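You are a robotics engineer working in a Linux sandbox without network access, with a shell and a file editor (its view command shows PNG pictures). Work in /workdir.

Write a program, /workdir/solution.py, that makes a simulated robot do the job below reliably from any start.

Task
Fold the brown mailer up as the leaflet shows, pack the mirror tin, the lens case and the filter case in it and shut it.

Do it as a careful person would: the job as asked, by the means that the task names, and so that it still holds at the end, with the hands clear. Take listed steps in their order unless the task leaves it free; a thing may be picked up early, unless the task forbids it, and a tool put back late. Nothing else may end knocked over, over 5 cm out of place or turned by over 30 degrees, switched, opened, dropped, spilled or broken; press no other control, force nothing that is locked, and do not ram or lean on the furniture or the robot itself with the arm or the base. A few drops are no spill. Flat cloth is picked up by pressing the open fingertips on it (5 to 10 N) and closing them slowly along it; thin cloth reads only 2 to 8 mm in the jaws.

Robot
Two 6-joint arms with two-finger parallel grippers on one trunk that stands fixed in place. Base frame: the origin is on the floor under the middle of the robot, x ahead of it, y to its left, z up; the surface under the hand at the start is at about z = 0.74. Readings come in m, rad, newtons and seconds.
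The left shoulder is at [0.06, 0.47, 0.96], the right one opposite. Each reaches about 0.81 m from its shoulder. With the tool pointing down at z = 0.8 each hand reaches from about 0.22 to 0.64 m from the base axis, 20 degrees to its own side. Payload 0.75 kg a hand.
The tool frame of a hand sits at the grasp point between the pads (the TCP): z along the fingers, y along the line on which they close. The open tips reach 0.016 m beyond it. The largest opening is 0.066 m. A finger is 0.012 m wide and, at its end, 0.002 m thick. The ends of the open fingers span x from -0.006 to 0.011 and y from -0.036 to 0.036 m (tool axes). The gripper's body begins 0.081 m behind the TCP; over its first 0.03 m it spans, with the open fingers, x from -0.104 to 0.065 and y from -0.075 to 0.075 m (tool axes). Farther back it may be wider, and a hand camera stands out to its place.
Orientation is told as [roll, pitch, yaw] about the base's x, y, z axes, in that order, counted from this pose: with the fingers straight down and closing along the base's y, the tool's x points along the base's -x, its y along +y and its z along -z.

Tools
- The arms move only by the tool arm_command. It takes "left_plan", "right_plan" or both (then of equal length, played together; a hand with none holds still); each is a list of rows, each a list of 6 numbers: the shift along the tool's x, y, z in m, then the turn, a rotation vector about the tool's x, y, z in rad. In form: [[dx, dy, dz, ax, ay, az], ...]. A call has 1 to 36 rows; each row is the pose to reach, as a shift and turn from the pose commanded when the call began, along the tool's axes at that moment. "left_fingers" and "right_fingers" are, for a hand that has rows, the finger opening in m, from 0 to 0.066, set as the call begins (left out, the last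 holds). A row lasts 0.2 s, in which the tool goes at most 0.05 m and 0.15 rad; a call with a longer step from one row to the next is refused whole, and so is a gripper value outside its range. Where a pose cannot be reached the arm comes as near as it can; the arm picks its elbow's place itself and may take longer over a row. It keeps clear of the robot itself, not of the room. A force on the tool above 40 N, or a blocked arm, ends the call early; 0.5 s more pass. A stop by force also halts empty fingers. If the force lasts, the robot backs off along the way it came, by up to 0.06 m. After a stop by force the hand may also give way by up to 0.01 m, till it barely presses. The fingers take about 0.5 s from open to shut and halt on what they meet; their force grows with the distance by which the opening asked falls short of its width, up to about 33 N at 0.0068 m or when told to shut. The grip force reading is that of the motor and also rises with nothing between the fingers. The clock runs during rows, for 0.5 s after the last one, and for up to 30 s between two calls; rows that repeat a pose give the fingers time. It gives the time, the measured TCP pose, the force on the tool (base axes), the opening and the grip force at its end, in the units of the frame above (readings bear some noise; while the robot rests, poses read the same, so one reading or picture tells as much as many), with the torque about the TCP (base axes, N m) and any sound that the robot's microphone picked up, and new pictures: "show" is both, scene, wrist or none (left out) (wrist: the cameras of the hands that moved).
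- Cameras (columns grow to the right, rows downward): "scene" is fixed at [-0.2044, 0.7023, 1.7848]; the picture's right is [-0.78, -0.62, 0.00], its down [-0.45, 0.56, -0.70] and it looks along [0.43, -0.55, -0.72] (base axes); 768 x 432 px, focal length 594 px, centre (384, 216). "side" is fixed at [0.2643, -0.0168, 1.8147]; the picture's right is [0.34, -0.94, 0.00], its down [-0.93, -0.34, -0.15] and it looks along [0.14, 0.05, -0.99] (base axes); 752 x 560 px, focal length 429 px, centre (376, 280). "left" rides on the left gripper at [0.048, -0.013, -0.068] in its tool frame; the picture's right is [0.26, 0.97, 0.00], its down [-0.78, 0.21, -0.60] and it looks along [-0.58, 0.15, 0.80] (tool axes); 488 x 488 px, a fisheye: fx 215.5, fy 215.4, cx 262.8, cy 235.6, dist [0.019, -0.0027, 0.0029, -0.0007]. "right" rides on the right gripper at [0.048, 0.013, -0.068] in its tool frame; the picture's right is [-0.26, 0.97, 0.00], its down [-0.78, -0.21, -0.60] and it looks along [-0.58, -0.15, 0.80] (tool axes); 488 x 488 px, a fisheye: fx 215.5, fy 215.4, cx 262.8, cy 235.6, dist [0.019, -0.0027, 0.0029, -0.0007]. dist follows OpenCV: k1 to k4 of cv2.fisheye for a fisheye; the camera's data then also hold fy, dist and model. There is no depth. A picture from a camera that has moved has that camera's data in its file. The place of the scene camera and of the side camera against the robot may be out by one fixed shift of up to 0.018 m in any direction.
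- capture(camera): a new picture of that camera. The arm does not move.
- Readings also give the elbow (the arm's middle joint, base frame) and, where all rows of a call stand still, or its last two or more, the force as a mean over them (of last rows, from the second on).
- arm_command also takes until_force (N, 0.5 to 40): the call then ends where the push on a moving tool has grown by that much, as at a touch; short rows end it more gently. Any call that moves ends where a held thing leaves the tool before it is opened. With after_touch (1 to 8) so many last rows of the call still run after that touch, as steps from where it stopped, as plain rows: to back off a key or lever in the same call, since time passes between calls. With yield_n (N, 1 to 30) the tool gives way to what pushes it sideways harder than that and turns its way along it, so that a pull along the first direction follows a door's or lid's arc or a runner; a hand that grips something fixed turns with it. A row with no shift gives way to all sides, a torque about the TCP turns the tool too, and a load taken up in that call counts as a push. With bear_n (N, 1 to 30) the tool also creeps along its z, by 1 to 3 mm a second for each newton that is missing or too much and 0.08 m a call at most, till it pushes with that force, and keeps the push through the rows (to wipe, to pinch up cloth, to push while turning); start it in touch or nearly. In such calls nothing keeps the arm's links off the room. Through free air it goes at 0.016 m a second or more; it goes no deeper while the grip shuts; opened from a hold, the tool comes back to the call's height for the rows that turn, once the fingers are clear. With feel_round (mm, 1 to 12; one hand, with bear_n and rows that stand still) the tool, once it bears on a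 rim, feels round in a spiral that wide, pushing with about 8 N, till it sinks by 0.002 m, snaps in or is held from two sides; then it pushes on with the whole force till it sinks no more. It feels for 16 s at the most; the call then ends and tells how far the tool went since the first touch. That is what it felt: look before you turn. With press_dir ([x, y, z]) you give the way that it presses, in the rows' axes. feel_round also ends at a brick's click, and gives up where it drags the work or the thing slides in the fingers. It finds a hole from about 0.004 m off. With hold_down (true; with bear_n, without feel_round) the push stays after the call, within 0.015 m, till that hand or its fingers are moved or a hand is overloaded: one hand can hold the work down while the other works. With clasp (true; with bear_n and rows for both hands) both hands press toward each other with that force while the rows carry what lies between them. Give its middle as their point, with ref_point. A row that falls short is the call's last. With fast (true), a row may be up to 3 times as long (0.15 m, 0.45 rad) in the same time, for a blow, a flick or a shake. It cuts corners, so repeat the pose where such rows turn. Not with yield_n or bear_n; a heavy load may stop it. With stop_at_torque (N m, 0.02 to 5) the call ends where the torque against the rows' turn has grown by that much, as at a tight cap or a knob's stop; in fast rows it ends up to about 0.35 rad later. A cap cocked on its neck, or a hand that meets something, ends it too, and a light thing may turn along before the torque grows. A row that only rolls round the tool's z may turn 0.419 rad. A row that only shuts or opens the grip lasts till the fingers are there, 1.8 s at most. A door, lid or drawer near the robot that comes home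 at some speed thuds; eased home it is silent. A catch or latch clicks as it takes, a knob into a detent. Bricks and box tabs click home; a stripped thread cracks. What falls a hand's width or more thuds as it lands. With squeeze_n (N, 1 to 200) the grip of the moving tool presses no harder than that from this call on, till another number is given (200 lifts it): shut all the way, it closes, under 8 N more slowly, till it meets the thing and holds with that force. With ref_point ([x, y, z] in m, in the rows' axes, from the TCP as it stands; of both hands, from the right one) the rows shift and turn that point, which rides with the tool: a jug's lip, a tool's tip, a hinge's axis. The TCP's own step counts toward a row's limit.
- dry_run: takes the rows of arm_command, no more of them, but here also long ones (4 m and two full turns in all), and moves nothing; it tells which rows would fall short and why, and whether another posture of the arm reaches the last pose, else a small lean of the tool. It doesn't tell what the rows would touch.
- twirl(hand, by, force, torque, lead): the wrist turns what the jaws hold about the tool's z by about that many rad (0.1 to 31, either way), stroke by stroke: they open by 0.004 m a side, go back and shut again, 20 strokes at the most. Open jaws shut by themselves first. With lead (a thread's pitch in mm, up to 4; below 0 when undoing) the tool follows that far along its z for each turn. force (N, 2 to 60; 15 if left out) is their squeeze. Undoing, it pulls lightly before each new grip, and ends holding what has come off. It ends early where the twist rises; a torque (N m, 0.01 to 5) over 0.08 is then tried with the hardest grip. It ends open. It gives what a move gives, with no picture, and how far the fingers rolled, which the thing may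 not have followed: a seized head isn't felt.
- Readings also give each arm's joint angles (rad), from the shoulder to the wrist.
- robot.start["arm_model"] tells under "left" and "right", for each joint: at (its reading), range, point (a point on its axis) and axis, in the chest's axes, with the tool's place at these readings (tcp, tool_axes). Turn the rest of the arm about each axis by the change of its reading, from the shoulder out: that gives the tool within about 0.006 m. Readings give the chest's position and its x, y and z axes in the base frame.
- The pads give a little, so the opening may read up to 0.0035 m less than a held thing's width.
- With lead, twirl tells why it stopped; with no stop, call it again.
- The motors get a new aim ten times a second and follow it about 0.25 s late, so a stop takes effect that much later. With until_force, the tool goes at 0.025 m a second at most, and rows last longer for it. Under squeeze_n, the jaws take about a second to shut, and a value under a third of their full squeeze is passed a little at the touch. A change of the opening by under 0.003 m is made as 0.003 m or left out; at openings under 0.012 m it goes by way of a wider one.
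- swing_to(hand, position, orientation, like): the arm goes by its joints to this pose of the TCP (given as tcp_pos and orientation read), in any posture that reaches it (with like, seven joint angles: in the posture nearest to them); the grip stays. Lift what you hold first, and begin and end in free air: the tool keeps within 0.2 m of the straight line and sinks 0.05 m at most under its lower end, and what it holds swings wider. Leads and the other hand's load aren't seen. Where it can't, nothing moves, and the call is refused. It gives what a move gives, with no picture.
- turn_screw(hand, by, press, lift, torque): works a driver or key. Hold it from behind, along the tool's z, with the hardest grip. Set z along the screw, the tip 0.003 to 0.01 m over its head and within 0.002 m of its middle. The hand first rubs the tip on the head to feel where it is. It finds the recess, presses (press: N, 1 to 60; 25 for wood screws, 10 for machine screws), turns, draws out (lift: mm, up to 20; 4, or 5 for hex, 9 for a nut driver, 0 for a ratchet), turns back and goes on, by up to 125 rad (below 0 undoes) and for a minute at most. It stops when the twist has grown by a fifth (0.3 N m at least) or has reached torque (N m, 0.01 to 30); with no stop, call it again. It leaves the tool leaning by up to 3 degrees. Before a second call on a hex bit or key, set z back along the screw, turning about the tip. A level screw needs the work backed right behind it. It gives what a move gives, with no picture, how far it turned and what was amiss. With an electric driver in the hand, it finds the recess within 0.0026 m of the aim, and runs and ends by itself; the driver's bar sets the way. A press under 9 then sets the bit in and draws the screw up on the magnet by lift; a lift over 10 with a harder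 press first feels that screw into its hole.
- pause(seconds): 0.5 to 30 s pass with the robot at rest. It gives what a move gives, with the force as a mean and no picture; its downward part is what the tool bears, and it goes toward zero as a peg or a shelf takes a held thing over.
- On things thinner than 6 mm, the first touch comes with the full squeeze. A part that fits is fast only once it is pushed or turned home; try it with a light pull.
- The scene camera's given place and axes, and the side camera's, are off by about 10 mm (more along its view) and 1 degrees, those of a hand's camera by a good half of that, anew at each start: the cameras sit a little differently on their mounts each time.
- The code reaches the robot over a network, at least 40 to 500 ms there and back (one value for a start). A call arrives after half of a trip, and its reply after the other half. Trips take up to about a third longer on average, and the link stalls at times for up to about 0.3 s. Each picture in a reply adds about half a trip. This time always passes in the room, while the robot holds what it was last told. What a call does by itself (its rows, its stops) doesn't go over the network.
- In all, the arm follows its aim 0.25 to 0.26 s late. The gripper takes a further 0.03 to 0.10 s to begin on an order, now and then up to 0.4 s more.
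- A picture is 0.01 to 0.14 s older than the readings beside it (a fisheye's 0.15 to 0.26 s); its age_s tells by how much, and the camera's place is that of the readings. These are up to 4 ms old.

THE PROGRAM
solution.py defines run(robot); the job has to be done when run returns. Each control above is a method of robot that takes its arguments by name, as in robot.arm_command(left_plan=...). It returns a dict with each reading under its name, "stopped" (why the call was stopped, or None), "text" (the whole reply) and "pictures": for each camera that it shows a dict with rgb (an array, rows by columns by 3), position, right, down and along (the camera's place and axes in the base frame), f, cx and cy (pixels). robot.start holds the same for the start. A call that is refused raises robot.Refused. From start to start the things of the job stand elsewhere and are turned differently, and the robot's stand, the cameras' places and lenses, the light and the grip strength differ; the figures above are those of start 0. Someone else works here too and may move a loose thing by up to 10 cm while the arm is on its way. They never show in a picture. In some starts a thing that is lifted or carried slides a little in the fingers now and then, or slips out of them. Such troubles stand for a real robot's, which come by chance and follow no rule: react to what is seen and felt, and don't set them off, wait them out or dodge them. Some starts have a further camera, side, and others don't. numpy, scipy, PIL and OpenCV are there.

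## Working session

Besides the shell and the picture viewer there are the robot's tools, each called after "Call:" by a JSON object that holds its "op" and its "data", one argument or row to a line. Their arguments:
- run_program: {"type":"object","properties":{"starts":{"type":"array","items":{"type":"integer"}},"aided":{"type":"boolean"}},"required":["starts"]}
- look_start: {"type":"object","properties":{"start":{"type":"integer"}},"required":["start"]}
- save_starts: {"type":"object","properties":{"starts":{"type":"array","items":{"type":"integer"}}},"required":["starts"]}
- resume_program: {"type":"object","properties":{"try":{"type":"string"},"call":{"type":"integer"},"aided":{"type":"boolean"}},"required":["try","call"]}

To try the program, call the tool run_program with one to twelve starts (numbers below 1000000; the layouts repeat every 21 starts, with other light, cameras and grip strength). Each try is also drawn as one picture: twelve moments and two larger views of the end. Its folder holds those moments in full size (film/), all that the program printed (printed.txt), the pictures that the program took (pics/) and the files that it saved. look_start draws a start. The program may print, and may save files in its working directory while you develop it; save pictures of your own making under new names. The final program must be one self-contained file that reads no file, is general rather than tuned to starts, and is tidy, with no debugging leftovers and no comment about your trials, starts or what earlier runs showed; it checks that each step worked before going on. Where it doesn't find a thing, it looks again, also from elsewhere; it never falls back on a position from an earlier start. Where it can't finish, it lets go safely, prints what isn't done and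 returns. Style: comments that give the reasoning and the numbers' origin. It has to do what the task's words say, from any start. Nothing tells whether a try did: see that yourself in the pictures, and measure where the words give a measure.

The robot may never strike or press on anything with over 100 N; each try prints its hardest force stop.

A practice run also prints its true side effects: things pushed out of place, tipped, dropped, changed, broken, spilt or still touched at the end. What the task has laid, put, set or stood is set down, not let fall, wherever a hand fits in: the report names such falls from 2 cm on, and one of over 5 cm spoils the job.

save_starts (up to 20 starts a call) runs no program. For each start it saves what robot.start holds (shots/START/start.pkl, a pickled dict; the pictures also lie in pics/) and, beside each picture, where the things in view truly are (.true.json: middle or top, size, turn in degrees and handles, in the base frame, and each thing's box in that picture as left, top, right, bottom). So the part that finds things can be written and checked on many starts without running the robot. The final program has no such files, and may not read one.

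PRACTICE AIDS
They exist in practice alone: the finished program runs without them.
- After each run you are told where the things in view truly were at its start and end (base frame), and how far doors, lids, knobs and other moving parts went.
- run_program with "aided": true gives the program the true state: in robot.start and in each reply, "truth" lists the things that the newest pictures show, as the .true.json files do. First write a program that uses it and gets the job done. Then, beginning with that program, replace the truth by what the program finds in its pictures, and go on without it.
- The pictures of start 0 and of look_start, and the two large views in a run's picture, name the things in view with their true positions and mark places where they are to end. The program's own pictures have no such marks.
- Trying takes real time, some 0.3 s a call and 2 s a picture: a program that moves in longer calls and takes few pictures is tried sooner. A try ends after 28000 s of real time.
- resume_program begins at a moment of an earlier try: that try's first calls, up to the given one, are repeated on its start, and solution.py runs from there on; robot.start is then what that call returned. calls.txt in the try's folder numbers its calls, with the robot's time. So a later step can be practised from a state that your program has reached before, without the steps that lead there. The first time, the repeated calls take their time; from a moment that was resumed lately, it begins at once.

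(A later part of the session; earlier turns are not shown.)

```bash
cd /workdir; cat src/f_move.py; sed -n 1,260p src/g_fold.py
```

```text
# ------------------------------------------------------------------------------------------------ dragging, carrying

def spot(x, y, yaw=-90.):
    """A place on the table; at a yaw of -90 the lid points away from the robot."""
    return dict(x=x, y=y, yaw=yaw)


STAND = 180.        # the plate of the robot's stand ends here, a hand's height over the table
MIDDLE, SWEEP = A([0, 35]), 232.        # the flat blank's middle, and how far its corners lie from there
# The fingertips drag by small panels: a large one rubs on the table at its far corners, and the pad would slip first.
HANDLES = both_halves([(30, -85), (113, -76), (185, 0), (125, 0), (113, 76), (104, 165), (40, 230)])


def pivot(place):
    return on_table(place, MIDDLE)


def about(middle, yaw):
    return spot(*on_table(spot(*middle, yaw), -MIDDLE), wrap(yaw))


def way_to(goal, mailer):
    middles = np.linspace(pivot(mailer), pivot(goal), 7)
    yaws = mailer['yaw'] + np.linspace(0, wrap(goal['yaw'] - mailer['yaw']), 7)
    return [about(*place) for place in zip(middles, yaws)]


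def dragging_pushes(path):
    """Down and ahead: the friction on the table, about 0.45, would else lift a hand that pulls toward its shoulder."""
    way = np.c_[np.gradient(path, axis=0), np.zeros(len(path))]
    return 8 * (.45 * way / (np.linalg.norm(way, axis=1, keepdims=True) + 1) - UP)


def stroke(rig, hand, paths, height):
    """Waypoints for shut fingertips that press on something so high and drag it along the first path in reach."""
    for path, slope, azimuth in product(paths, (56, 72, 46), (0, 15, -60)):
        frames, R = [Side(rig, hand, spot(*p)) for p in path], aim(azimuth, slope)
        first, last = ([frame.tip([0, 0, height + z], R) for z in (67, 13, 2)] for frame in (frames[0], frames[-1]))
        pressed = [(*frame.tip([0, 0, height + 2], R)[:2], push) for frame, push in zip(frames, dragging_pushes(path))]
        plan = first + [(*first[-1][:2], -8 * UP)] * 2 + pressed + pressed[-1:] + last[::-1]
        if feasible(hand, plan):
            return plan
    raise Trouble('what is to be dragged lies out of reach')


def drag(goal, handles, F, G, mailer):
    """Each hand presses on a panel that lies flat, and together they slide and turn the mailer to the goal."""
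    places = way_to(goal, mailer)
    middles = A([pivot(place) for place in places])
    paths = [A([on_table(place, handle) for place in places]) for handle in handles]
    plans = {}
    for hand in HANDS:
        def fault(path):
            """Best is a panel far out on the hand's own side that stays clear of the table's near edge."""
            return (MIRROR[hand] * (path - middles)[:, 1]).max() + 3 * max(0, 285 - path[:, 0].min())

        plans[hand] = stroke(F.rig, hand, sorted(paths, key=fault)[:len(paths) // 4 + 1], CARD)
    F.rig.move({hand: plans[hand][0] for hand in HANDS}, dict.fromkeys(HANDS, 0), travel=True)
    F.rig.move({hand: plans[hand][1:] for hand in HANDS}, step=15)
    return goal


def draw_nearer(rig, hand, thing):
    """Drags a thing toward the middle of a hand's range: leaning, this reaches 0.1 m farther than from above."""
    path = thing[:2] + np.outer(np.linspace(0, 70, 5), unit(A([380, -380 * MIRROR[hand]]) - thing[:2]))
    over, *plan = stroke(rig, hand, [path], THING_HEIGHT)
    rig.move({hand: backed(over, 0, 50)}, {hand: 0}, travel=True)
    rig.move({hand: [over] + plan}, step=15)
    return A([*path[-1], thing[2]])


LOW, HIGH = 28., 74.        # a carried thing's foot passes over the other things, and over the mailer's walls
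# The wings come down from 76 mm outward, deepest toward the front. There the round tin leaves them room of itself.
PACKING_END = {'mirror tin': 76., 'lens case': 71., 'filter case': 71.}


class Grip:
    """A way to hold a thing across its width: the wrist leans back along it, and the fingers sit behind its middle."""
    HEIGHT = 5.     # of the fingertips over the thing's foot

    def __init__(self, name, lean=0., behind=0.):
        self.name, self.R, self.behind = name, rot_x(lean) @ aim(0, 90, -90), behind
        self.width = THINGS[name][1]

    def pose(self, side, x, y, z):
        """The waypoint that puts the middle of the thing's foot there, its length along y."""
        return side.tip([x, y - self.behind, z + self.HEIGHT], self.R)

    def frame(self, rig, hand, thing):
        """The frame on the thing in which the hand reaches this grip with the least strain on its wrist, or None."""
        length, width, disc = THINGS[self.name][:3]
        frames = [Side(rig, hand, spot(*thing[:2], thing[2] - 90 + turn))
                  for turn in range(0, 360, 15 if disc else 90 if length == width else 180)]
        frames = [frame for frame in frames if feasible(hand, [self.pose(frame, 0, 0, z) for z in (0, 50, 110)])]

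        def strain(frame):
            p, R, _ = self.pose(frame, 0, 0, 0)
            q, rail = inverse(hand, p, R), p[0] - 90 * R[0, 2] - 75 * abs(R[0, 1]) - 32 * abs(R[0, 0])
            return abs(q[3]) + abs(q[4] - 1.3) + .3 * abs(q[5]) + max(0, STAND + 15 - rail) / 5
        return min(frames, key=strain, default=None)

    def check(self, side):
        """The pads give by up to 3.5 mm; a thing that is caught askew reads wider."""
        if not -5 < side.rig.opening(side.hand) - self.width < 3:
            raise Trouble(f'the {self.name} is not in the fingers')

    def set_down(self, side):
        """On the table, at the frame's origin. Empty fingers may be over the thing, so they do not come down."""
        side.go(self.pose(side, 0, 0, LOW), travel=True)
        if side.rig.opening(side.hand) > 10:
            side.go(self.pose(side, 0, 0, 0), step=12, hold=1)
            side.go(self.pose(side, 0, 0, 0), OPEN, hold=2)
        side.go(self.pose(side, 0, 0, 100), OPEN, step=35)


def push_to_end(name, thing, F, G, mailer):
    """A shut hand pushes a packed thing toward the nearer side wall."""
    x, y = thing[0] * MIRROR[F.hand], thing[1] + 5      # the leaning finger meets the top edge 5 mm before its tip
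    way, width = np.sign(x), THINGS[name][1]
    # There a shut finger's back stands 7 mm off the hand's middle. It is turned to lie flat on the thing's side.
    start, end, R = x - way * (width / 2 + 19), way * (PACKING_END[name] - width - 7), rot_z(-11 * way) @ Grip(name, 27).R
    F.go([F.tip([170, -20, 110], R), F.tip([start, y - 12, 90], R)], 0, travel=True)
    F.go(F.tip([start, y, 30], R))
    F.go([F.tip([start, y, 9], R), F.tip([end, y, 9], R)], step=8, hold=2)
    F.go([F.tip([end - way * 12, y, 14], R), F.tip([0, y - 12, 90], R), F.tip([170, -20, 120], R)], step=25)
    return {}
# ----------------------------------------------------------------------------------------------------------- folding
#
# A crease resists with about 1 N m for each metre, and springs back by about half: folded to 50 degrees it rests near
# 15, from 100 near 50, from 170 near 90. Held for ten seconds it rests some 10 degrees farther. So each panel is
# folded well past square. The pads do not slide on card, so a fingertip keeps to its panel's own arc.
# In each step F is the hand that folds and G the hand that holds the mailer down. A step returns the angles at which
# it should have left the creases; the pictures then tell whether it did.


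@contextmanager
def holding_flat(G, x, y, R, force, fingers, height):
    """Bears on flat card meanwhile. The hand comes and goes a little from the front, past the upright lid."""
    over, near, on = G.tip([x, y - 16, height], R), G.tip([x, y, 16], R), G.tip([x, y, 5], R)
    G.go(over, fingers, travel=True)
    G.go([near, on, G.tip([x, y, 5], R, 0, -force * UP)], step=15)
    yield
    G.go([on, near, over], step=30)


def crease_by_edge(F, crease, y, reach, angle):
    """Raises a flap that lies flat by friction: the outer pad presses on its free edge and takes it along its arc.

    A fingertip is too blunt to get under 3 mm card, but it does get under the flap as this leaves it.
    """
    R, out, foot = aim(0, 85, 90), A([1., 0, 0]), A([crease, y, 0.])

    def at(p, push=(0, 0, 0)):
        return F.tip(foot + p, R, -OPEN / 2, push)

    F.go(at(out * (reach + 9) + 90 * UP), OPEN, travel=True)
    F.go(at(out * (reach + 9) + 10 * UP), step=30)
    F.go([at(out * (reach + 9)), at(out * (reach + 9), -7 * UP)], step=5, hold=1)
    foot[2] = np.clip(F.where(-OPEN / 2)[2], -4, 2)     # the tip's height is read to 3 mm only, so the table is felt
    plan = [at(out * (reach + 9), -3 * UP)] + [at(out * reach, -3 * UP - 3 * out)]
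    plan += [at(out * reach, -3 * UP - 8 * out)] * 2 + [at(out * reach, -8 * out)]
    for c, s in map(cs, np.arange(5, angle + 1, 5)):
        plan.append(at(out * (reach * c + CARD / 2 * s) + UP * reach * s, -8 * (out * c + UP * s)))
    F.go(plan, step=6, hold=8)
    F.go([at(out * (reach + 12) + 45 * UP), at(out * (reach + 25) + 80 * UP)])


def wall_point(side, x, angle, r, behind):
    """A point r from the crease of the front (side -1) or back wall (+1), so far behind its middle plane."""
    c, s = cs(angle)
    return A([x, side * (HALF_WIDTH + r * c + behind * s), CARD / 2 + r * s - behind * c])


def crease_wing(F, G, mailer):
    """A lid wing is the way in under the lid, by which the back wall is raised."""
    with holding_flat(G, 40, 172, aim(10, 62), 18, 0, 90):
        crease_by_edge(F, WING_CREASE, 172, WING, 50)
    return {F.hand + ' wing': 16}


# The back wall's angle, and for the finger under the lid: its x, its slope, the hand's turn about the crease and the
# wrist's rise. The hand flattens as it gets room, lags in its turn to spare the wrist, and rises to clear the table.
LIFT = A([(0, 94, 29, 0, 0), (7, 92, 28, 6, 0), (14, 86, 24, 11, 0), (22, 78, 18, 18, 0), (35, 72, 10, 28, 0),
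          (70, 72, 6, 56, 0), (90, 72, 0, 75, 0), (110, 72, -8, 83, 5), (130, 72, -14, 86, 12), (155, 72, -24, 86, 21)])


def under_lid(F, angle, r, force=0.):
    x, slope, turn, lift = (np.interp(angle, LIFT[:, 0], LIFT[:, i]) for i in (1, 2, 3, 4))
    c, s = cs(angle)
    return F.tip(wall_point(1, x, angle, r, 0), rot_y(-lift) @ rot_x(turn) @ aim(0, slope, 90), -OPEN / 2,
                 force * A([0, -s, c]))


def lift_back(F, G, mailer):
    """While the pull is upward the base itself has to be held; the holder comes from the front to clear the lid."""
    with holding_flat(G, 35, 0, aim(-72, 50), 16, OPEN, 60):
        if mailer['back'] < 12:
            chisel = aim(0, 29, 90)
            F.go(F.tip([145, 170, 70], chisel, -OPEN / 2), OPEN, travel=True)
            F.go(F.tip([145, 170, 12], chisel, -OPEN / 2))
            F.go([F.tip([x, y, z], chisel, -OPEN / 2) for x, y, z in ((140, 168, 2), (120, 168, 1), (94, 166, 2))], step=8)
        else:
            F.go([backed(under_lid(F, mailer['back'] - 8, 115), 70, up) for up in (40, 0)], OPEN, travel=True)
            F.go(under_lid(F, mailer['back'] - 8, 115))
        F.go([under_lid(F, angle, 115, 1.5) for angle in (7, 14, 22, 35, 50, 65, 80, 93) if angle > mailer['back']], step=10)
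        F.go([under_lid(F, angle, 115) for angle in (80, 65, 50, 34)], step=15)
        F.go([backed(under_lid(F, 34, 115), 80), backed(under_lid(F, 34, 115), 90, 60)], step=30)
    return dict(back=40)


def fold_back(F, G, mailer):
    """The lid now comes down over the base, so the holder stands aside, on the side wall's crease."""
    start, r = min(mailer['back'], 85), 100
    with holding_flat(G, 147, 10, aim(0, 55), 24, OPEN, 55):
        F.go([backed(under_lid(F, start - 12, r), 90, up) for up in (50, 0)], OPEN, travel=True)
        F.go(under_lid(F, start - 12, r))
        # Past about 150 degrees the ears bear on the side walls and stop it.
        F.go([under_lid(F, angle, r, 2) for angle in (50, 65, 80, 95, 110, 122, 134, 144, 152) if angle > start], step=12)
        F.rig.call('pause', seconds=15)
        F.go([under_lid(F, angle, r) for angle in (135, 120, 105, 90, 75, 68)], step=15)
        F.go(backed(under_lid(F, 68, r), 95))
    return dict(back=85, lid=10)


def crease_front(F, G, mailer):
    """One fingertip stands on the base by the crease, the other grips the front wall's edge, and the hand tips over."""
    def stand(z, tilt, force=0., inside=4., half=OPEN / 2):
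        return F.tip([22, inside - HALF_WIDTH, z], rot_x(tilt) @ aim(0, 90), -half, -force * UP)

    F.go(stand(100, 2.4), OPEN, travel=True)
    F.go(stand(12, 2.4), step=30)
    F.go([stand(3, 2.4), stand(3, 2.4, 16)], step=5, hold=1)
    F.go(stand(3, 2.4, 16), WALL - 4, hold=5, squeeze_n=15)
    half = F.rig.opening(F.hand) / 2
    F.go(stand(3, -32, 16, 4 - OPEN / 2 + half, half), turn=3.5, hold=6)
    F.go(stand(3, -10, 10, 4 - OPEN / 2 + half, half), turn=6)
    F.go([stand(3, -10), stand(3, -10), stand(70, -10)], OPEN, squeeze_n=200)
    return dict(front=12)


def behind_front(F, x, opening, angle, force=0., out=0.):
    """Up to 85 degrees the front pad carries the wall's edge; from there its tip pushes on the wall's face."""
    c, s = cs(angle)
    R = rot_x(np.interp(angle, (30, 80, 100, 170), (15, 12, 12, 25))) @ aim(0, 78)
    under = np.interp(angle, (12, 45), (10, 8))
    if angle <= 85:
        p = A([x, -HALF_WIDTH - WALL * c - CARD / 2 * s - out + under * .22, WALL * s - under])
    else:
        p = wall_point(-1, x, angle, 48, CARD / 2) + [0, -out, 1.3]
    push = np.interp(angle, (12, 40), (0, 1)) * A([0, s, c]) + np.interp(angle, (45, 80), (1.7, 0)) * A([0, c, -s])
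    return F.tip(p, R, opening / 2, force * push)


def lift_front(F, G, mailer):
    at, start = partial(behind_front, F, 35, OPEN), max(12, mailer['front'] - 3)
    with holding_flat(G, 60, -15, aim(0, 58), 22, 0, 110):
        F.go(backed(at(start, out=9), 0, 70), OPEN, travel=True)
        F.go(at(start, out=9), step=15)
        F.go([at(angle, 3) for angle in (start, start, 20, 28, 36, 45, 55, 65, 75, 85, 97) if angle >= start], step=8)
        F.go([at(85), at(65), at(45, out=8), backed(at(45, out=8), 0, 50)], step=15)
    return dict(front=43)


def fold_front(F, G, mailer):
    """The wall now comes down over the base, so the holder stands aside, and the push is as near it as can be."""
    at, start = partial(behind_front, F, -30, 24), min(mailer['front'], 85)
    with holding_flat(G, 149, 0, aim(0, 52), 27, OPEN, 100):
        F.go([F.tip([60, -75, 110], aim(0, 70)), backed(at(start, out=8), 0, 40)], 24, travel=True)
        F.go(at(start, out=8))
        F.go([at(angle, 3) for angle in (38, 50, 62, 74, 85, 95, 105, 115, 130, 142, 155, 165) if angle > start], step=8)
        F.rig.call('pause', seconds=15)
        F.go([at(angle) for angle in (150, 135, 120, 100)] + [at(100, out=16), backed(at(100, out=20), 0, 60)], step=12)
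    return {'front': 90, 'left front ear': -25, 'right front ear': -25}     # the side walls have bent the ears back


def swing_flap(F, at, pinch, start):
    """Folds an ear or a wing: one finger takes it round, then both pinch it flat on its panel. Gives the pinch's width.

    at(angle, opening, force) is the waypoint with the leading fingertip on the flap, pinch the one about the panel.
    From 110 degrees on the other finger backs the panel, which the flap would else push out of square.
    """
    p, R, way = at(0, 24, 1.)
    behind = p - way * (14 - .85 * start), R        # clear of the flap's edge, which moves 0.85 mm for each degree
    F.go(backed(behind, 60, 20), 24, travel=True)
    F.go(behind)
    F.go([at(angle, 54, 1.5) for angle in (10, 30, 50, 70, 90, 108)], 54, step=10)
    for angle, opening in ((115, 35), (135, 28), (152, 20)):
        F.go(at(angle, opening, 1.5), opening, step=5, squeeze_n=15)
    F.go(pinch, 2, step=7, hold=9)
    width = F.rig.opening(F.hand)
    F.go([pinch, pinch, at(130, 54), at(110, 54), at(90, 54), backed(at(80, 54), 60)], 54, step=12, squeeze_n=200)
    return width


def finger_gap(angle):
    """From a flap's middle plane to the fingertip: at first the pad's length meets the flap's edge, then the tip."""
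    return np.interp(angle, (-30, 25, 60, 130, 170), (14, 5, 2, 1.5, 1.5))


def holding_base(G):
    """An ear jams on the side wall if its own wall leans in past square. This holder prevents that as well: the back of
    its half open finger stops the front wall, the end of its rail stops the lid."""
    return holding_flat(G, 22, -13, aim(0, 58), 18, 30, 110)


def fold_ear(wall, F, G, mailer):
    # The hand lies flat under the lid's wing for the back ear; for the front ear its wrist needs it steeper.
    side, height, R, start = (1, 32, aim(0, 26), 0) if wall == 'back' else (-1, 23, aim(5, 46), -27)
    foot = A([0, side * HALF_WIDTH, CARD / 2])

    def at(angle, opening, force=0.):
        c, s = cs(angle)
        gap = finger_gap(angle) + (side < 0) * np.interp(angle, (0, 40, 90, 150), (1, 4, 1, 0))
        lean = rot_x(side * (np.interp(angle, (60, 110), (np.clip(mailer[wall], 70, 86), 85)) - 90))
        return F.tip(foot + lean @ [EAR_CREASE + 33 * c + gap * s, side * (gap * c - 33 * s), height],
                     lean @ R if side > 0 else R, side * opening / 2, force * A([-s, -side * c, 0]))

    with holding_base(G):
        width = swing_flap(F, at, F.tip(foot + [63, -side * CARD / 2, height], R), start)
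    return {f'{F.hand} {wall} ear': 94 if 2 * CARD - .5 < width < 4 * CARD else 30}     # two cards, if it came along


@contextmanager
def holding_front(G, x, wall, force):
    """Pinches the front wall, sets it square and bears down on it meanwhile."""
    def at(z, y=-HALF_WIDTH, force=0.):
        return G.tip([x + (z - 42) * .3, y, z], aim(0, 60), 0, -force * UP)

    y, aside = wall_point(-1, 0, wall, 42, 0)[1], G.tip([170, -80, 110], aim(0, 60))
    G.go([aside, at(76, -80)], 30, travel=True)
    G.go([at(70, y), at(42, y)])
    G.go(at(42), 0, hold=4, squeeze_n=200)
    G.go(at(42, force=force), hold=1)
    yield
    G.go(at(42), hold=1)
    G.go(at(42), 30, hold=2)
    G.go([at(72), at(76, -80), aside], step=30)


def carry(goal, F, G, mailer):
    """Slides the mailer by its front wall, once no panel is left that lies flat."""
    with holding_front(F, -35, mailer['front'], 0):
        F.anchor(goal)
    return goal


@contextmanager
def holding_ear(G, wall):
    """Pinches the back ear, or the finished side wall round it, and turns it till the back wall is nearly square.

    The top strip does not fold over the ear of a wall below 84 degrees, and from 91 on it meets the wall itself.
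    Borne on with more than some 10 N, the ear would turn in the pads.
    """
    def at(wall, force=0.):
        lean = rot_x(wall - 90)
        return G.tip(A([EAR_CREASE, HALF_WIDTH, CARD / 2]) + lean @ [0, -26, 26], lean @ rot_x(30) @ aim(0, 90, -90), 0,
                     -force * UP)

    aside = G.tip([170, -30, 115], rot_x(20) @ aim(0, 80, -90))
    G.go([aside, backed(at(wall), 70)], 30, travel=True)
    G.go(at(wall))
    G.go(at(wall), 0, hold=4, squeeze_n=200)
    G.go(at(88, 6), step=4, turn=3.5, hold=1)
    yield
    G.go(at(88), hold=1)
    G.go(at(88), 30, hold=2)
    G.go([backed(at(88), 70), aside], step=30)


def lid_point(x, lid, s, inside=0.):
    """A point s along the lid from its crease and so far off its inner face; lid is 0 upright and 90 shut."""
    c, n = cs(lid)
    return A([x, HALF_WIDTH - s * n - inside * c, CARD / 2 + WALL + s * c - inside * n])


def lean_lid(F, G, mailer):
    """Grips a wing, and twists the lid and then the wing back a little: a wing that leans in catches on the side wall.

    A push would bend the back wall rather than the lid, and spin the mailer.
    """
    def at(lid, wing=0., wall=mailer['back']):
        upright = rot_x(wall - 90 + lid)
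        flap = upright @ rot_z(-wing)
        return F.tip(wall_point(1, 0, 180 - wall, WALL, 0) + upright @ [WING_CREASE, 0, 55] + flap @ [14, 0, 0],
                     flap @ aim(3, 14))
```

```bash
cd /workdir; sed -n 261,500p src/g_fold.py
```

```text
    lid = mailer['lid']
    with holding_base(G):
        F.go(backed(at(lid), 70), OPEN, travel=True)
        F.go(at(lid))
        F.go(at(lid), 0, hold=5, squeeze_n=200)
        if lid > 0:
            F.go(at(-36, 0, mailer['back'] + 5), step=8, turn=4, hold=5)
        F.go([at(-5), at(-5, -17)], step=8, turn=5, hold=5)
        F.go(at(-5))
        F.go([at(-5)] * 3 + [backed(at(-5), 70)], 44)
    return {'lid': -4, F.hand + ' wing': 0}


def crease_side(F, G, mailer):
    with holding_front(G, 50, mailer['front'], 16):
        crease_by_edge(F, HALF_LENGTH + OUTER + TOP, -25, INNER, 55)
    return {'front': 90, F.hand + ' top': 7, F.hand + ' inner': 7}


def on_inner(F, outer, top, inner, r, slope, opening=0., force=0., down=0.):
    """The leading fingertip on the inner wall, r from its crease, for these angles of the side's three creases."""
    total = outer + top + inner
    x, z = (A([HALF_LENGTH, CARD / 2]) + OUTER * A(cs(outer)) + TOP * A(cs(outer + top)) + r * A(cs(total))
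            + np.interp(total, (13, 75, 130, 170), (7, 3.7, 3.7, 1.5)) * A(cs(total - 90)))
    c, s = cs(total + 90)
    tilt = np.interp(outer, (0, 54, 74, 89), (0, 12, 12, 25))     # to the front, to clear the upright lid
    return F.tip([x, -12, z], rot_x(tilt) @ aim(0, slope, 90), opening / 2, force * A([c, 0, s]) - down * UP)


def lift_side(F, G, mailer):
    """A fingertip far out under the inner wall lifts the whole side, which then rests half way up."""
    at, R = partial(on_inner, F), aim(0, 50, 90)
    with holding_front(G, 50, mailer['front'], 16):
        F.go(F.tip([223, -15, 75], R), 0, travel=True)
        F.go([F.tip([223, -15, 10], R), F.tip([223, -15, 2.5], R)])
        F.go([F.tip([209, -15, 2.5], R), F.tip([204, -15, 14], R, 0, [-2, 0, 1]), at(0, 7, 38, 45, 50, 0, 2)], step=6)
        F.go([at(outer, 7, inner, 45, slope, 0, 2) for outer, inner, slope in (
            (8, 36, 50), (16, 32, 50), (26, 28, 50), (36, 26, 50), (47, 25, 55), (58, 25, 62), (70, 25, 72),
            (82, 25, 76), (92, 25, 78))], step=12)
        F.go([at(outer, 3, 15, 45, slope) for outer, slope in ((75, 68), (55, 52), (30, 42))]
             + [backed(at(30, 3, 15, 45, 42), 40, 40)], step=25)
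    return side_wall(F.hand, HALF_UP)


ASTRIDE = rot_x(23) @ aim(0, 90, 90)        # a finger on either side of a side wall, the hand clear of the upright lid


def roll_side(F, G, mailer):
    """Stands the outer wall up, rolls the inner wall over the ears and locks it."""
    def on_outer(angle):
        x, z = A([HALF_LENGTH, CARD / 2]) + 50 * A(cs(angle)) + 2 * A(cs(angle - 90))
        return F.tip([x, -12, z], aim(4, max(angle - 30, 27), 90), -15)

    outer, top, inner = (mailer[f'{F.hand} {strip}'] for strip in STRIPS)
    if top + inner < 60:
        # The push is close to the narrow top strip, so that this is folded too and not only the inner wall.
        opening, first = 40, on_inner(F, min(outer - 10, 45), 3, 15, 17, 40, 40)
        rising = [on_inner(F, angle, 5, 20, 17, slope, 40, 1.5) for angle, slope in ((45, 43), (60, 53), (75, 68), (91, 80))]
        rolling = (35, 28, 85), (60, 34, 88), (85, 42, 90)
    else:       # once it has been rolled, the inner wall lies too flat to stand the outer one up by
        opening, first = 30, on_outer(outer - 14)
        rising, rolling = [on_outer(angle) for angle in (60, 75, 91)], [(85, 42, 90)]
    with holding_ear(G, mailer['back']):
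        F.go(backed(first, 50, 30 if top + inner < 60 else 0), opening, travel=True)
        F.go(first)
        F.go(rising, step=8)
        F.go([on_inner(F, 91, *angles, 18, slope, opening, 2, 2) for *angles, slope in rolling], step=5)
        # With the other finger behind the outer wall, the hand wipes the inner wall down and pinches it at its foot.
        clicks = F.rig.clicks
        for z, opening in ((36, 36), (24, 34), (13, 32)):
            F.go(F.tip([83 + (36 - z) / 23, -8, z], ASTRIDE), opening, step=5)
        F.go(F.tip([90, -8, 12], ASTRIDE), 0, step=2, hold=5, squeeze_n=14)
    F.go(F.tip([87, -8, 13], ASTRIDE), 20, hold=2, squeeze_n=200)
    return dict(click_home(F, clicks), back=89)


def lock_side(F, G, mailer):
    """For a side wall that stands but was not heard to click."""
    F.go([F.tip([170, -25, 115], ASTRIDE), F.tip([88, -25, 105], ASTRIDE)], 40, travel=True)
    return click_home(F, F.rig.clicks)


def click_home(F, clicks):
    """The tab stands over its slot. Gripped at the top and rolled inward, the inner wall sinks till it clicks."""
    def rolled(angle, force=0.):
        return F.tip(A([93., -8, 53]) + rot_y(-angle) @ [-3, 0, -4], rot_y(-angle) @ ASTRIDE, 0, -force * UP)

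    F.go(F.tip([88, -8, 49], ASTRIDE), step=8, hold=1)
    F.go(rolled(0), 0, hold=8, squeeze_n=17)
    for angle in (8, 14, 20):       # farther, the hand only levers itself up
        F.go(rolled(angle, 6), turn=2.3, hold=1)
        if F.rig.clicks > clicks:
            break
    # A wall that has not caught springs open, and would wedge between half open fingers.
    F.go(rolled(angle), OPEN, hold=3, squeeze_n=200)
    F.go([rolled(10), F.tip([90, -25, 105], ASTRIDE), F.tip([170, -25, 115], ASTRIDE)])
    return side_wall(F.hand, LOCKED)


ON_SIDE = aim(3, 24)        # from outside and low, which leaves the lid its way


@contextmanager
def pressing_side(G, x):
    """Bears on a side wall's top strip meanwhile. Some 4 mm too far in, the finger would be in a wing's way."""
    def at(x, z, force=0.):
        return G.tip([x, -12, z], ON_SIDE, 0, -force * UP)

    G.go(at(140, 100), 0, travel=True)
    G.go([at(x, 76), at(x, 65.5), at(x, 65.5, 23)], step=12, hold=1)
    if abs(G.where()[0] - x) > 2.5:     # the push has taken it aside, and will do so again
        lifted, x = at(x, 68), 2 * x - G.where()[0]
        G.go([lifted, at(x, 76), at(x, 65.5), at(x, 65.5, 23)], step=12, hold=1)
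    yield
    G.go([at(x, 66), at(96, 78), at(170, 100)])


def slide(goal, F, G, mailer):
    """Once the tuck flap overhangs the front wall, a hand bears on each side wall and both take the mailer along."""
    def at(hand, place, x, z, push=(0., 0., 0.)):
        return *Side(F.rig, hand, spot(*on_table(place, (x * MIRROR[hand], -12)))).tip([0, 0, z], ON_SIDE)[:2], A(push)

    places, plans = way_to(goal, mailer), {}
    for hand in HANDS:
        pushes = dragging_pushes(A([on_table(place, (89 * MIRROR[hand], -12)) for place in places]))
        plans[hand] = ([at(hand, mailer, 89, z) for z in (76, 65.5)] + [at(hand, mailer, 89, 65.5, -8 * UP)] * 2
                       + [at(hand, place, 89, 65.5, push) for place, push in zip(places, pushes)]
                       + [at(hand, goal, x, z) for x, z in ((89, 66), (96, 78), (170, 100))])
    F.rig.move({hand: at(hand, mailer, 140, 100) for hand in HANDS}, dict.fromkeys(HANDS, 0), travel=True)
    F.rig.move(plans, step=12)
    return goal


def seat_side(F, G, mailer):
    """The tab clicks with the top strip still 10 degrees short. A finger across its inner edge presses it level."""
    with pressing_side(F, 79):
        F.rig.call('pause', seconds=1)
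    return {}


def lid_angle(mailer):
    """0 upright and 90 shut, however the back wall leans."""
    return mailer['lid'] + mailer['back'] - 90


def tuck_point(x, lid, tuck, r, inside=0.):
    c, n = cs(lid + tuck)
    return lid_point(x, lid, LID) + [0, -r * n - inside * c, r * c - inside * n]


def fold_wing(F, G, mailer):
    lid = lid_angle(mailer)
    R = rot_x(lid) @ aim(0, 15)

    def at(angle, opening, force=0.):
        (c, s), gap = cs(angle), finger_gap(angle)
        return F.tip(lid_point(WING_CREASE + 33 * c + gap * s, lid, 48, 33 * s - gap * c), R, opening / 2,
                     force * A([-s, -c, 0]))

    # The holder reaches across the middle, near the push, or the mailer would spin; a folded tuck flap bars that way.
    with pressing_side(G, 89) if mailer['tuck'] > 25 else holding_front(G, -35, mailer['front'], 18):
        swing_flap(F, at, F.tip(lid_point(55, lid, 48, CARD / 2), R), min(mailer[F.hand + ' wing'], 0) - 6)
    return {F.hand + ' wing': 94}


def fold_tuck(F, G, mailer):
    """A push would only tip the lid, whose crease is as soft. So the flap is gripped from the side and twisted.

    A lid that leans forward, as after it has sprung open, is first bent back by the same grip.
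    """
    def at(lid, angle, x=62):
        return F.tip(tuck_point(x, lid, angle, 35), rot_x(lid + angle) @ aim(0, 12, 180))

    lid, start = lid_angle(mailer), mailer['tuck']
    with pressing_side(G, 89):
        F.go(at(lid, start, 160), 40, travel=True)
        F.go(at(lid, start))
        F.go(at(lid, start), 0, hold=4, squeeze_n=200)
        if lid > 12:
            F.go([at(angle, start) for angle in np.linspace(lid, -36, 10)], hold=10)
            F.go([at(angle, start) for angle in (-24, -12, 0)])
            lid = 0
        F.go([at(lid, angle) for angle in np.linspace(start, 108, 11)], hold=10)
        F.go([at(lid, angle) for angle in (90, 75, 62, 54)])
        F.go(at(lid, 54), 24, hold=2)
        F.go(at(lid, 54, 160))
    return dict(lid=lid + 90 - mailer['back'], tuck=50)


def tucked(mailer):
    """The flap's tip reaches the front wall's top with the lid at 60 degrees; outside it would spring to 50."""
    return lid_angle(mailer) > 62 and mailer['tuck'] > 80


def shut_lid(F, G, mailer):
    """The front fingertip curls the flap in while the rear one brings the lid down, and then presses it home."""
    x = -30         # toward the holder, so that the mailer does not spin

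    def onto(angle):
        """The way that a push on a panel at this angle goes."""
        return -A([0, *cs(angle)])

    def on_flap(lid, tuck, force=0., gap=3.):
        # The upright lid's far side is in reach of a flatter hand only. Later the camera has to clear the ridge.
        R = aim(np.interp(lid, (30, 45), (4, 0)), np.interp(lid, (0, 30), (40, 66)))
        return F.tip(tuck_point(x, lid, tuck, 33, -gap), R, 29, force * onto(lid + tuck))

    def on_lid(lid, tilt, opening, force, curl=0.):
        return F.tip(lid_point(x, lid, 59, -3), rot_x(tilt) @ aim(0, 66), -opening / 2,
                     force * onto(lid) + curl * onto(lid + 115))

    def lower(angles, tilt, opening, force, curl=0.):
        plan = [on_lid(lid, min(lid - 46, tilt), opening, force, curl) for lid in angles]
        F.go(plan, opening, step=6, turn=4, hold=2)
        if F.rig.pose(F.hand)[0][2] > plan[-1][0][2] + 11:      # twice the usual lag: a wing or the flap is on a wall
            raise Trouble('the lid has met something')

    lid, tuck, aside = lid_angle(mailer), mailer['tuck'], F.tip([170, 10, 215], aim(0, 66))
    if tucked(mailer):
        F.go([aside, backed(on_lid(lid, 0, 60, 0), 0, 30)], 60, travel=True)
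    else:
        with pressing_side(G, 89):
            F.go([aside, on_flap(lid, tuck - 24, gap=14)], 58, travel=True)
            F.go([on_flap(lid + (45 - lid) * u, tuck + (92 - tuck) * u, 4.5 * min(3 * u, 1))
                  for u in np.linspace(0, 1, 7)], step=8)
            # From 105 degrees on the flap passes inside the front wall, and at 121 the wings stop it. Jaws of 42 mm
            # hold it at 117, with the front tip 28 mm from the crease and so still above the wall at the end.
            lower([48], -2, 49, 2, 5.5)
            lower([52], 6, 42, 3.5, 5.5)
            lower([58, 64, 69, 72], 22, 42, 5, 5.5)
            lower([73], 14, 50, 4, 1)
            lower([77], 6, 60, 4)
    F.go([on_lid(lid, 0, 60, force) for lid, force in ((81, 4), (87, 5), (92, 10))], step=6, hold=8)
    F.go([on_lid(90, 0, 60, 0), backed(on_lid(90, 0, 60, 0), 0, 70), F.tip([120, -20, 150], aim(0, 60))])
    return dict(lid=90, tuck=89, back=90)
```

```bash
cd /workdir; cat src/h_job.py
```

```text
# ----------------------------------------------------------------------------------------------------------- the job

# The flat blank lies near the robot so that its lid clears the leaflet. With the back wall up it moves out, to give
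# the hands room between the front wall and the robot's stand.
FLAT_SPOT, WORK_SPOT = spot(315., 0.), spot(390., 0.)
WORK_ZONE = 345.        # to either side: the side wall's edge, an open hand beyond it and half a thing

HOME = (170, 0, 135), aim(0, 50)        # each camera looks at the mailer from its side
PROFILE = (118, -100, 70), aim(-80, 70)         # and along a side wall, which shows its strips and the back ear
OVERVIEW = (230, 0, 230), aim(0, 65)
OUTLOOKS = [((480, 0, 260), aim(0, 80)), ((330, 120, 260), aim(-30, 75)), ((330, -60, 260), aim(0, 85, 60))]
# Poses round the blank that turn each joint far enough to tell its offset from the others.
TOUR = [((150, 0, 130), aim(0, 50)), ((150, 0, 100), aim(0, 28)), ((120, 20, 120), aim(0, 45, 90)),
        ((60, 20, 130), aim(0, 85, 90)), ((50, 0, 130), aim(0, 80)), ((60, -10, 130), rot_x(10) @ aim(0, 85, -90))]
ROUNDS = 'right', 'right', 'left', 'left', 'right', 'left'      # the hand that folds, attempt by attempt


def in_reach(points):
    return (points[..., 0] > 190) & (points[..., 0] < 680) & (points[..., 1] > -520)


class Job:
    def __init__(self, robot):
        self.rig = Rig(robot)
        self.mailer, self.spot = None, FLAT_SPOT
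        self.things = {}            # name: x, y and turn, as last seen on the table
        self.packed = {}            # name: x and y in the mailer's frame
        self.sightings, self.places = [], []
        self.profiles = False       # whether each look takes in the side walls' profiles as well
        self.slack = 2              # how far astray the mailer may lie for the next step

    # ---- finding out where things are

    def pictures(self, plans):
        self.rig.move(plans, dict.fromkeys(plans, OPEN), travel=True, hold=2, show='wrist')
        return [View(self.rig.arms[hand], self.rig.last) for hand in plans]

    def pictures_from(self, pose, place=WORK_SPOT):
        return self.pictures({hand: Side(self.rig, hand, place).tip(*pose) for hand in HANDS})

    def survey(self, views=()):
        """Finds the flat blank, calibrates the arms on it and finds the things. Gives the views of the table."""
        for outlook in OUTLOOKS:
            views = [*views, *self.pictures_from(outlook), *self.pictures_from(OVERVIEW)]
            self.mailer = find_blank(views)
            tour = self.calibrate() if self.mailer else None
            if tour:
                break
            views = []
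        else:
            raise Trouble('the flat blank is not to be seen')
        views += tour
        for view in views:
            view.locate()
        for name in THINGS:
            self.search(name, views)
        return views

    def calibrate(self):
        """Each hand in turn looks at the flat blank from all round. Gives the views, or None if they disagree."""
        views = []
        for hand in HANDS:
            y = min(self.mailer['y'], 20) if hand == 'right' else max(self.mailer['y'], -20)
            side = Side(self.rig, hand, spot(np.clip(self.mailer['x'], 330, 400), y))
            for pose in TOUR:
                views += self.pictures({hand: side.tip(*pose)})
            side.go(side.tip(*OVERVIEW), travel=True)
        arms, places = self.rig.arms, self.places + [[self.mailer[key] for key in PLACE]]
        before = {hand: (arm.offsets, arm.mount) for hand, arm in arms.items()}
        mounts = {hand: fit_mount([view for view in views if view.arm.hand == hand]) for hand in HANDS}
        if not self.sightings:
            for hand in HANDS:
                arms[hand].mount = mounts[hand][0]
        for reaches in ((30, 30, 20, 12, 6, 3), (12, 6, 3, 3)):
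            turn, origin, sightings = rot_z(self.mailer['yaw']), A([self.mailer['x'], self.mailer['y'], TABLE]), []
            for view in views:
                view.locate()
                _, ((p, R),), share = fit_mailer([view], self.mailer, {}, (20, 4), reaches)
                if share > .7:
                    sightings.append((view, len(self.places), (turn.T @ (p - origin), turn.T @ R)))
            if min(sum(view.arm.hand == hand for view, _, _ in sightings) for hand in HANDS) < 3:
                break
            places, misses = calibrate(arms, mounts, self.sightings + sightings, places)
            self.mailer = flat_mailer(*places[-1])
        else:
            if np.percentile(misses, 75) < 5:
                self.sightings, self.places = self.sightings + sightings, places.tolist()
                for hand in HANDS:
                    self.rig.take_over(hand)
                return views
        for hand, arm in arms.items():
            arm.offsets, arm.mount = before[hand]
        return None

    def search(self, name, views=()):
        """Finds a thing on the table in these views, or else in new ones from elsewhere."""
        for pose in (None, *OUTLOOKS, OVERVIEW) if views else (*OUTLOOKS, OVERVIEW):
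            views = [*views, *(self.pictures_from(pose) if pose else ())]
            self.things[name] = find_thing(name, views, in_reach)
            if self.things[name] is not None:
                return
        del self.things[name]
        raise Trouble(f'the {name} is not to be seen')

    def look(self, changes):
        """Follows the mailer through a step; if it is not where it should be, searches for it."""
        x, y = pivot(dict(self.mailer, **changes))
        place, found = spot(np.clip(x - 35, 315, 430), np.clip(y, -60, 60)), []
        for hand, arm in self.rig.arms.items():
            if not arm.sure:
                side = Side(self.rig, hand, place)
                side.go(side.tip(*HOME), OPEN, travel=True)
                self.rig.swing(hand, side.tip(*HOME))
        for pose, far in ((HOME, False), (HOME, True), (OVERVIEW, True), (OUTLOOKS[1], True)):
            views = self.pictures_from(pose, place)
            found.append((*follow_mailer(views, self.mailer, changes, far), views))
            mailer, share, views = max(found, key=lambda fit: fit[1])
            if share > .8:
                break
        if share < .65:
            raise Trouble('the mailer is not to be seen')
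        if self.profiles and self.astray(mailer) < 2.5:
            place = {key: mailer[key] for key in PLACE}
            closer, share = follow_mailer(views + self.profile_pictures(place), dict(self.mailer, **place),
                                          dict(changes, **place))
            mailer = closer if share > .65 else mailer
        self.mailer = mailer

    def profile_pictures(self, place):
        sides, over = [Side(self.rig, hand, place) for hand in HANDS], ((150, -100, 135), aim(-55, 70))
        views = self.pictures({side.hand: [side.tip(*over), side.tip(*PROFILE)] for side in sides})
        self.rig.move({side.hand: [side.tip(*over), side.tip(*HOME)] for side in sides}, travel=True)
        return views

    def look_inside(self):
        side = Side(self.rig, 'left' if self.mailer['y'] > 0 else 'right', self.mailer)
        view, = self.pictures({side.hand: side.tip([0, -20, 130], aim(0, 90, -90))})
        side.go(side.tip([170, -20, 135], aim(0, 80, -70)), travel=True)
        mailer, (view.pose,), _ = fit_mailer([view], self.mailer, dict(x=4, y=4, yaw=1, lid=3), (1.5, .4), (10, 6, 3, 3))
        found = {name: find_thing(name, [view], lambda p: np.all(abs(in_frame(mailer, p)) < [68, 34], -1), packed=True)
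                 for name in THINGS}
        self.packed = {name: in_frame(mailer, thing[:2]) for name, thing in found.items() if thing is not None}

    # ---- taking a step

    def attempt(self, step, hand):
        """Takes a step, and looks what has come of it. If it is cut short, the hands let go first."""
        try:
            changes = step(Side(self.rig, hand, self.mailer), Side(self.rig, OTHER[hand], self.mailer), self.mailer)
            self.rig.effort, self.slack = 1., 2
        except Trouble as trouble:
            print(f'A step was broken off: {trouble}.')
            changes, self.slack = {}, 1
            self.rig.let_go(hand)
        self.look(changes)

    def astray(self, mailer):
        """How far the mailer is off its spot, in units of 12 mm and 3 degrees."""
        return max(np.linalg.norm(pivot(self.spot) - pivot(mailer)) / 12, abs(wrap(self.spot['yaw'] - mailer['yaw'])) / 3)

    def centre(self):
        """Brings the mailer to its spot if it has strayed from there, turning it by up to 50 degrees at a stroke."""
        for slack in (self.slack, *[1] * 7, 2, 2, 3):
            mailer, overhung = self.mailer, self.mailer['tuck'] > 25
            if self.astray(mailer) < (3 if overhung else slack):
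                return
            away, turn = np.linalg.norm(pivot(self.spot) - pivot(mailer)), wrap(self.spot['yaw'] - mailer['yaw'])
            turn = 0 if away > 50 and abs(turn) > 20 else turn / np.ceil(abs(turn) / 50 + 1e-6)
            goal = about(pivot(self.spot), mailer['yaw'] + turn)
            if overhung:
                step = partial(slide, goal)
            elif max(mailer[hand + ' outer'] for hand in HANDS) > 8 and mailer['front'] > 60:
                step = partial(carry, goal)
            else:
                flat = max(mailer[name] for name in HINGES) < 6
                step = partial(drag, goal, HANDLES if flat else both_halves([(125, 0)]))
            self.attempt(step, 'right' if turn < 0 else 'left')
        raise Trouble('the mailer does not come to its spot')

    def fold(self, step, hand):
        self.centre()
        self.attempt(step, hand)

    def repeat(self, step, hands, done):
        for hand in hands:
            if not done():
                self.fold(step, hand)
        if not done():
            raise Trouble('the card does not stay folded')

    # ---- handling the things

    @contextmanager
    def carrying(self, grip):
        """Looks at a thing from right above and picks it up. If the way on fails, the thing is put back."""
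        name = grip.name
        if name not in self.things:
            self.search(name)
        hand = 'left' if self.things[name][1] > 0 else 'right'
        for _ in range(7):
            before = self.things.pop(name)
            side = grip.frame(self.rig, hand, before)
            if side is None:
                self.things[name] = draw_nearer(self.rig, hand, before)
                continue
            view, = self.pictures({hand: grip.pose(side, 0, 0, 90)})
            thing = find_thing(name, [view], lambda p: np.linalg.norm(p - before[:2], axis=-1) < 150)
            if thing is None:
                self.search(name)
                continue
            self.things[name], side = thing, grip.frame(self.rig, hand, thing)
            if side and np.linalg.norm(thing[:2] - before[:2]) < 25:
                break
        else:
            raise Trouble(f'the {name} cannot be got at')
        side.go(grip.pose(side, 0, 0, 50), travel=True)
        side.go(grip.pose(side, 0, 0, 0), step=15, hold=1)
        side.go(grip.pose(side, 0, 0, 0), 0, hold=4, squeeze_n=200)
        grip.check(side)
        try:
            side.go(grip.pose(side, 0, 0, LOW), hold=1)
            grip.check(side)
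            yield hand
        except Trouble:
            self.rig.take_over(hand)
            p, R = self.rig.pose(hand)
            if self.rig.opening(hand) > 10:
                side.go([(A([*p[:2], TABLE + HIGH + 30]), R), grip.pose(side, 0, 0, HIGH)], travel=True)
                grip.set_down(side)
            raise

    def needed_room(self, plan):
        """How far each cell lies outside what the blank sweeps on its way to its spot and what the hands work in."""
        way, (x, y, _) = pivot(FLAT_SPOT) - pivot(self.mailer), np.moveaxis(plan.points, -1, 0)
        swept = np.linalg.norm(plan.points[..., :2] - pivot(FLAT_SPOT), axis=2) < SWEEP
        for u in np.linspace(0, 1, 5):
            moved = dict(self.mailer, x=self.mailer['x'] + way[0] * u, y=self.mailer['y'] + way[1] * u)
            swept |= footprint(moved, plan.cell, swept.shape) > 0
        return np.min([clearance(~swept, plan) - 45, abs(y) - WORK_ZONE, x - 280], 0)

    def parking_place(self, name, hand, plan):
        """The nearest place on bare table that is not needed and leaves an open hand room."""
        bare = plan.mean(lambda warm, rosy, light: (abs(warm) < .12) & (abs(rosy) < .12) & (abs(light) < .45)) > .5
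        x, y, _ = np.moveaxis(plan.points, -1, 0)
        for other, thing in self.things.items():
            bare[np.hypot(x - thing[0], y - thing[1]) < (48 if other == name else 36)] = other == name
        bare |= footprint(self.mailer, plan.cell, bare.shape) > 0
        room, thing = clearance(cv2.medianBlur(bare.astype(np.uint8), 3), plan), self.things[name]
        cost = np.hypot(x - thing[0], y - thing[1]) + np.hypot(x - 380, abs(y) - 380) + 20 * np.maximum(85 - room, 0)
        cost[(self.needed_room(plan) < 15) | (y * MIRROR[hand] > 0) | (x > 540) | (abs(y) > 590)] = np.inf
        return plan.points[np.unravel_index(cost.argmin(), cost.shape)][:2]

    def park(self, name, plan, F, G, mailer):
        """Leaves a thing out of the way with its length along x, as it is taken for packing."""
        grip = Grip(name)
        with self.carrying(grip) as hand:
            place = self.parking_place(name, hand, plan)
            side = grip.frame(self.rig, hand, [*place, 0])
            if side is None:
                raise Trouble(f'there is no place for the {name}')
            side.go(grip.pose(side, 0, 0, LOW), travel=True)
            grip.check(side)
        grip.set_down(side)
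        self.things[name] = A([*place, 0.])
        return {}

    def put_in(self, name, F, G, mailer):
        """Sets a thing down in the middle of the widest free stretch, as far as that leaves the fingers room.

        The first two lie toward the lid. The filter case is held by its near end, where the fingers pass them.
        """
        grip, y = (Grip(name, 3, 14), -2) if name == 'filter case' else (Grip(name, 22), 16)
        taken = sorted((x - THINGS[other][1] / 2, x + THINGS[other][1] / 2) for other, (x, _) in self.packed.items())
        gaps = np.reshape([-PACKING_END[name], *np.ravel(taken), PACKING_END[name]], (-1, 2))
        middle = np.clip(max(gaps, key=np.diff).mean(), -24, 24) if taken else -24
        with self.carrying(grip) as hand:
            side, x = Side(self.rig, hand, mailer), middle * MIRROR[hand]
            side.go([grip.pose(side, 215, -10, LOW), grip.pose(side, 175, -10, HIGH)], travel=True)
            grip.check(side)
            side.go([grip.pose(side, 120, -10, HIGH), grip.pose(side, x, y, HIGH)], travel=True)
            for shift in (0, 4, -4, 8, -8, 0):      # a hand that stays high has the thing on a neighbour's edge
                side.go(grip.pose(side, x + shift, y, 27), step=14)
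                grip.check(side)
                side.go(grip.pose(side, x + shift, y, CARD), step=10, hold=1)
                if side.where()[2] < CARD + Grip.HEIGHT + 6:
                    break
        side.go(grip.pose(side, x + shift, y, CARD), grip.width + 6, hold=2)
        side.go([grip.pose(side, x + shift, y, 35), grip.pose(side, x, y, 85)], step=15)
        side.go(grip.pose(side, 170, -10, 110), travel=True)
        return {}

    # ---- the stages

    def lay_out(self):
        """Clears the middle of the table and lays the blank square there. The second round sees it from nearer by."""
        views = [] if self.mailer else [View(arm, self.rig.robot.start) for arm in self.rig.arms.values()]
        for hand in HANDS:
            self.rig.swing(hand, Side(self.rig, hand, WORK_SPOT).tip(*OVERVIEW))
        for first_views in (views, ()):
            plan = Plan(self.survey(first_views), 5, 0)
            self.look({})
            for name in list(THINGS) * 3:
                if name not in self.things:
                    self.search(name)
                column, row = np.round(plan.cell(self.things[name])).astype(int)
                if self.needed_room(plan)[row, column] < 0:
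                    self.attempt(partial(self.park, name, plan), 'left')
            self.centre()

    def back_wall(self):
        for hand in ROUNDS:
            if self.mailer['back'] < 12:
                self.fold(crease_wing, hand)
            if self.mailer['back'] < 28 and max(self.mailer[hand + ' wing'] + 5, self.mailer['back']) > 12:
                self.fold(lift_back, hand)
            if self.mailer['back'] >= 28:
                self.fold(fold_back, hand)
            if self.mailer['back'] > 72:
                self.spot = WORK_SPOT
                return
        raise Trouble('the back wall does not stand')

    def front_wall(self):
        for hand in ROUNDS:
            if self.mailer['front'] < 16:
                self.fold(crease_front, hand)
            if 7 < self.mailer['front'] < 28:
                self.fold(lift_front, hand)
            if self.mailer['front'] >= 28:
                self.fold(fold_front, hand)
            if self.mailer['front'] > 72:
                return
        raise Trouble('the front wall does not stand')

    def ears(self):
        self.profiles = True
        for hand, wall in product(ROUNDS[1:3], ('front', 'back')):
            self.repeat(partial(fold_ear, wall), [hand] * 4, lambda: self.mailer[f'{hand} {wall} ear'] > 70)

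    def side_walls(self):
        for hand in ROUNDS[:4]:
            if self.mailer['lid'] > 3 or self.mailer[hand + ' wing'] > 7:
                self.fold(lean_lid, hand)
        for hand in ROUNDS[1:3]:
            def angle(strip):
                return self.mailer[f'{hand} {strip}']

            clicks = self.rig.clicks
            for _ in range(3):
                if angle('outer') < 8:
                    self.fold(crease_side, hand)
                if angle('outer') < 25 and sum(map(angle, STRIPS)) > 9:
                    self.fold(lift_side, hand)
                if angle('outer') >= 25:
                    self.fold(roll_side if angle('outer') < 80 else lock_side, hand)
                if angle('outer') >= 80:
                    self.fold(seat_side, hand)
                if angle('outer') >= 80 and self.rig.clicks > clicks:
                    break
            if angle('outer') < 80:
                raise Trouble(f'the {hand} wall does not lock')
        self.profiles = False

    def pack(self):
        """The fingers need 30 mm beside a thing, so the first two are set down short of their ends and pushed there."""
        for name in 'mirror tin', 'lens case', 'filter case':
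            for _ in range(6):
                if name not in self.packed:
                    self.fold(partial(self.put_in, name), 'left')
                elif name != 'filter case' and self.may_push(name):
                    self.fold(partial(push_to_end, name, self.packed[name]), 'left' if self.packed[name][0] > 0 else 'right')
                else:
                    break
                self.look_inside()
        if len(self.packed) < len(THINGS):
            raise Trouble(f'only these are seen in the mailer: {", ".join(self.packed)}')

    def may_push(self, name):
        """Whether a packed thing lies short of its end, with its half of the mailer to itself."""
        x = self.packed[name][0]
        return abs(x) + THINGS[name][1] / 2 < PACKING_END[name] - 7 and all(
            other * np.sign(x) < abs(x) - 65 for key, (other, _) in self.packed.items() if key != name)

    def flaps(self):
        for hand in ROUNDS[1:3]:
            self.repeat(fold_wing, [hand] * 4, lambda: self.mailer[hand + ' wing'] > 84)
        self.repeat(fold_tuck, ROUNDS[2:], lambda: self.mailer['tuck'] > 38)

    def lid(self):
        for hand in ROUNDS[2:]:
            if not tucked(self.mailer):
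                if lid_angle(self.mailer) > 12:
                    self.fold(fold_tuck, hand)
                self.flaps()
            self.fold(shut_lid, hand)
            if lid_angle(self.mailer) > 84:      # seen against the walls' top edges, it reads up to 5 low
                return
        raise Trouble('the lid does not stay shut')

    def work(self, stages):
        """Each stage goes by what it sees, so one that was held up can be taken again. Gives those not done."""
        for setbacks in range(3):
            try:
                if setbacks and self.mailer:
                    self.look({})
                while stages:
                    stages[0][1](self)
                    stages = stages[1:]
                break
            except Trouble as trouble:
                print(f'Held up at {stages[0][0]}: {trouble}.')
                self.rig.let_go('left')
        return [name for name, _ in stages]


def clearance(free, plan):
    """For each cell, the distance to the nearest one that is not free."""
    return cv2.distanceTransform(free.astype(np.uint8), cv2.DIST_L2, 5) * plan.step


STAGES = [('laying the blank out', Job.lay_out), ('the back wall', Job.back_wall), ('the front wall', Job.front_wall),
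          ('the ears', Job.ears), ('the side walls', Job.side_walls), ('packing', Job.pack),
          ('the wings and the tuck flap', Job.flaps), ('shutting the lid', Job.lid)]


def run(robot):
    not_done = Job(robot).work(STAGES)
    print(f'Not done: {", ".join(not_done)}.' if not_done else 'The mailer is folded, packed and shut.')
```

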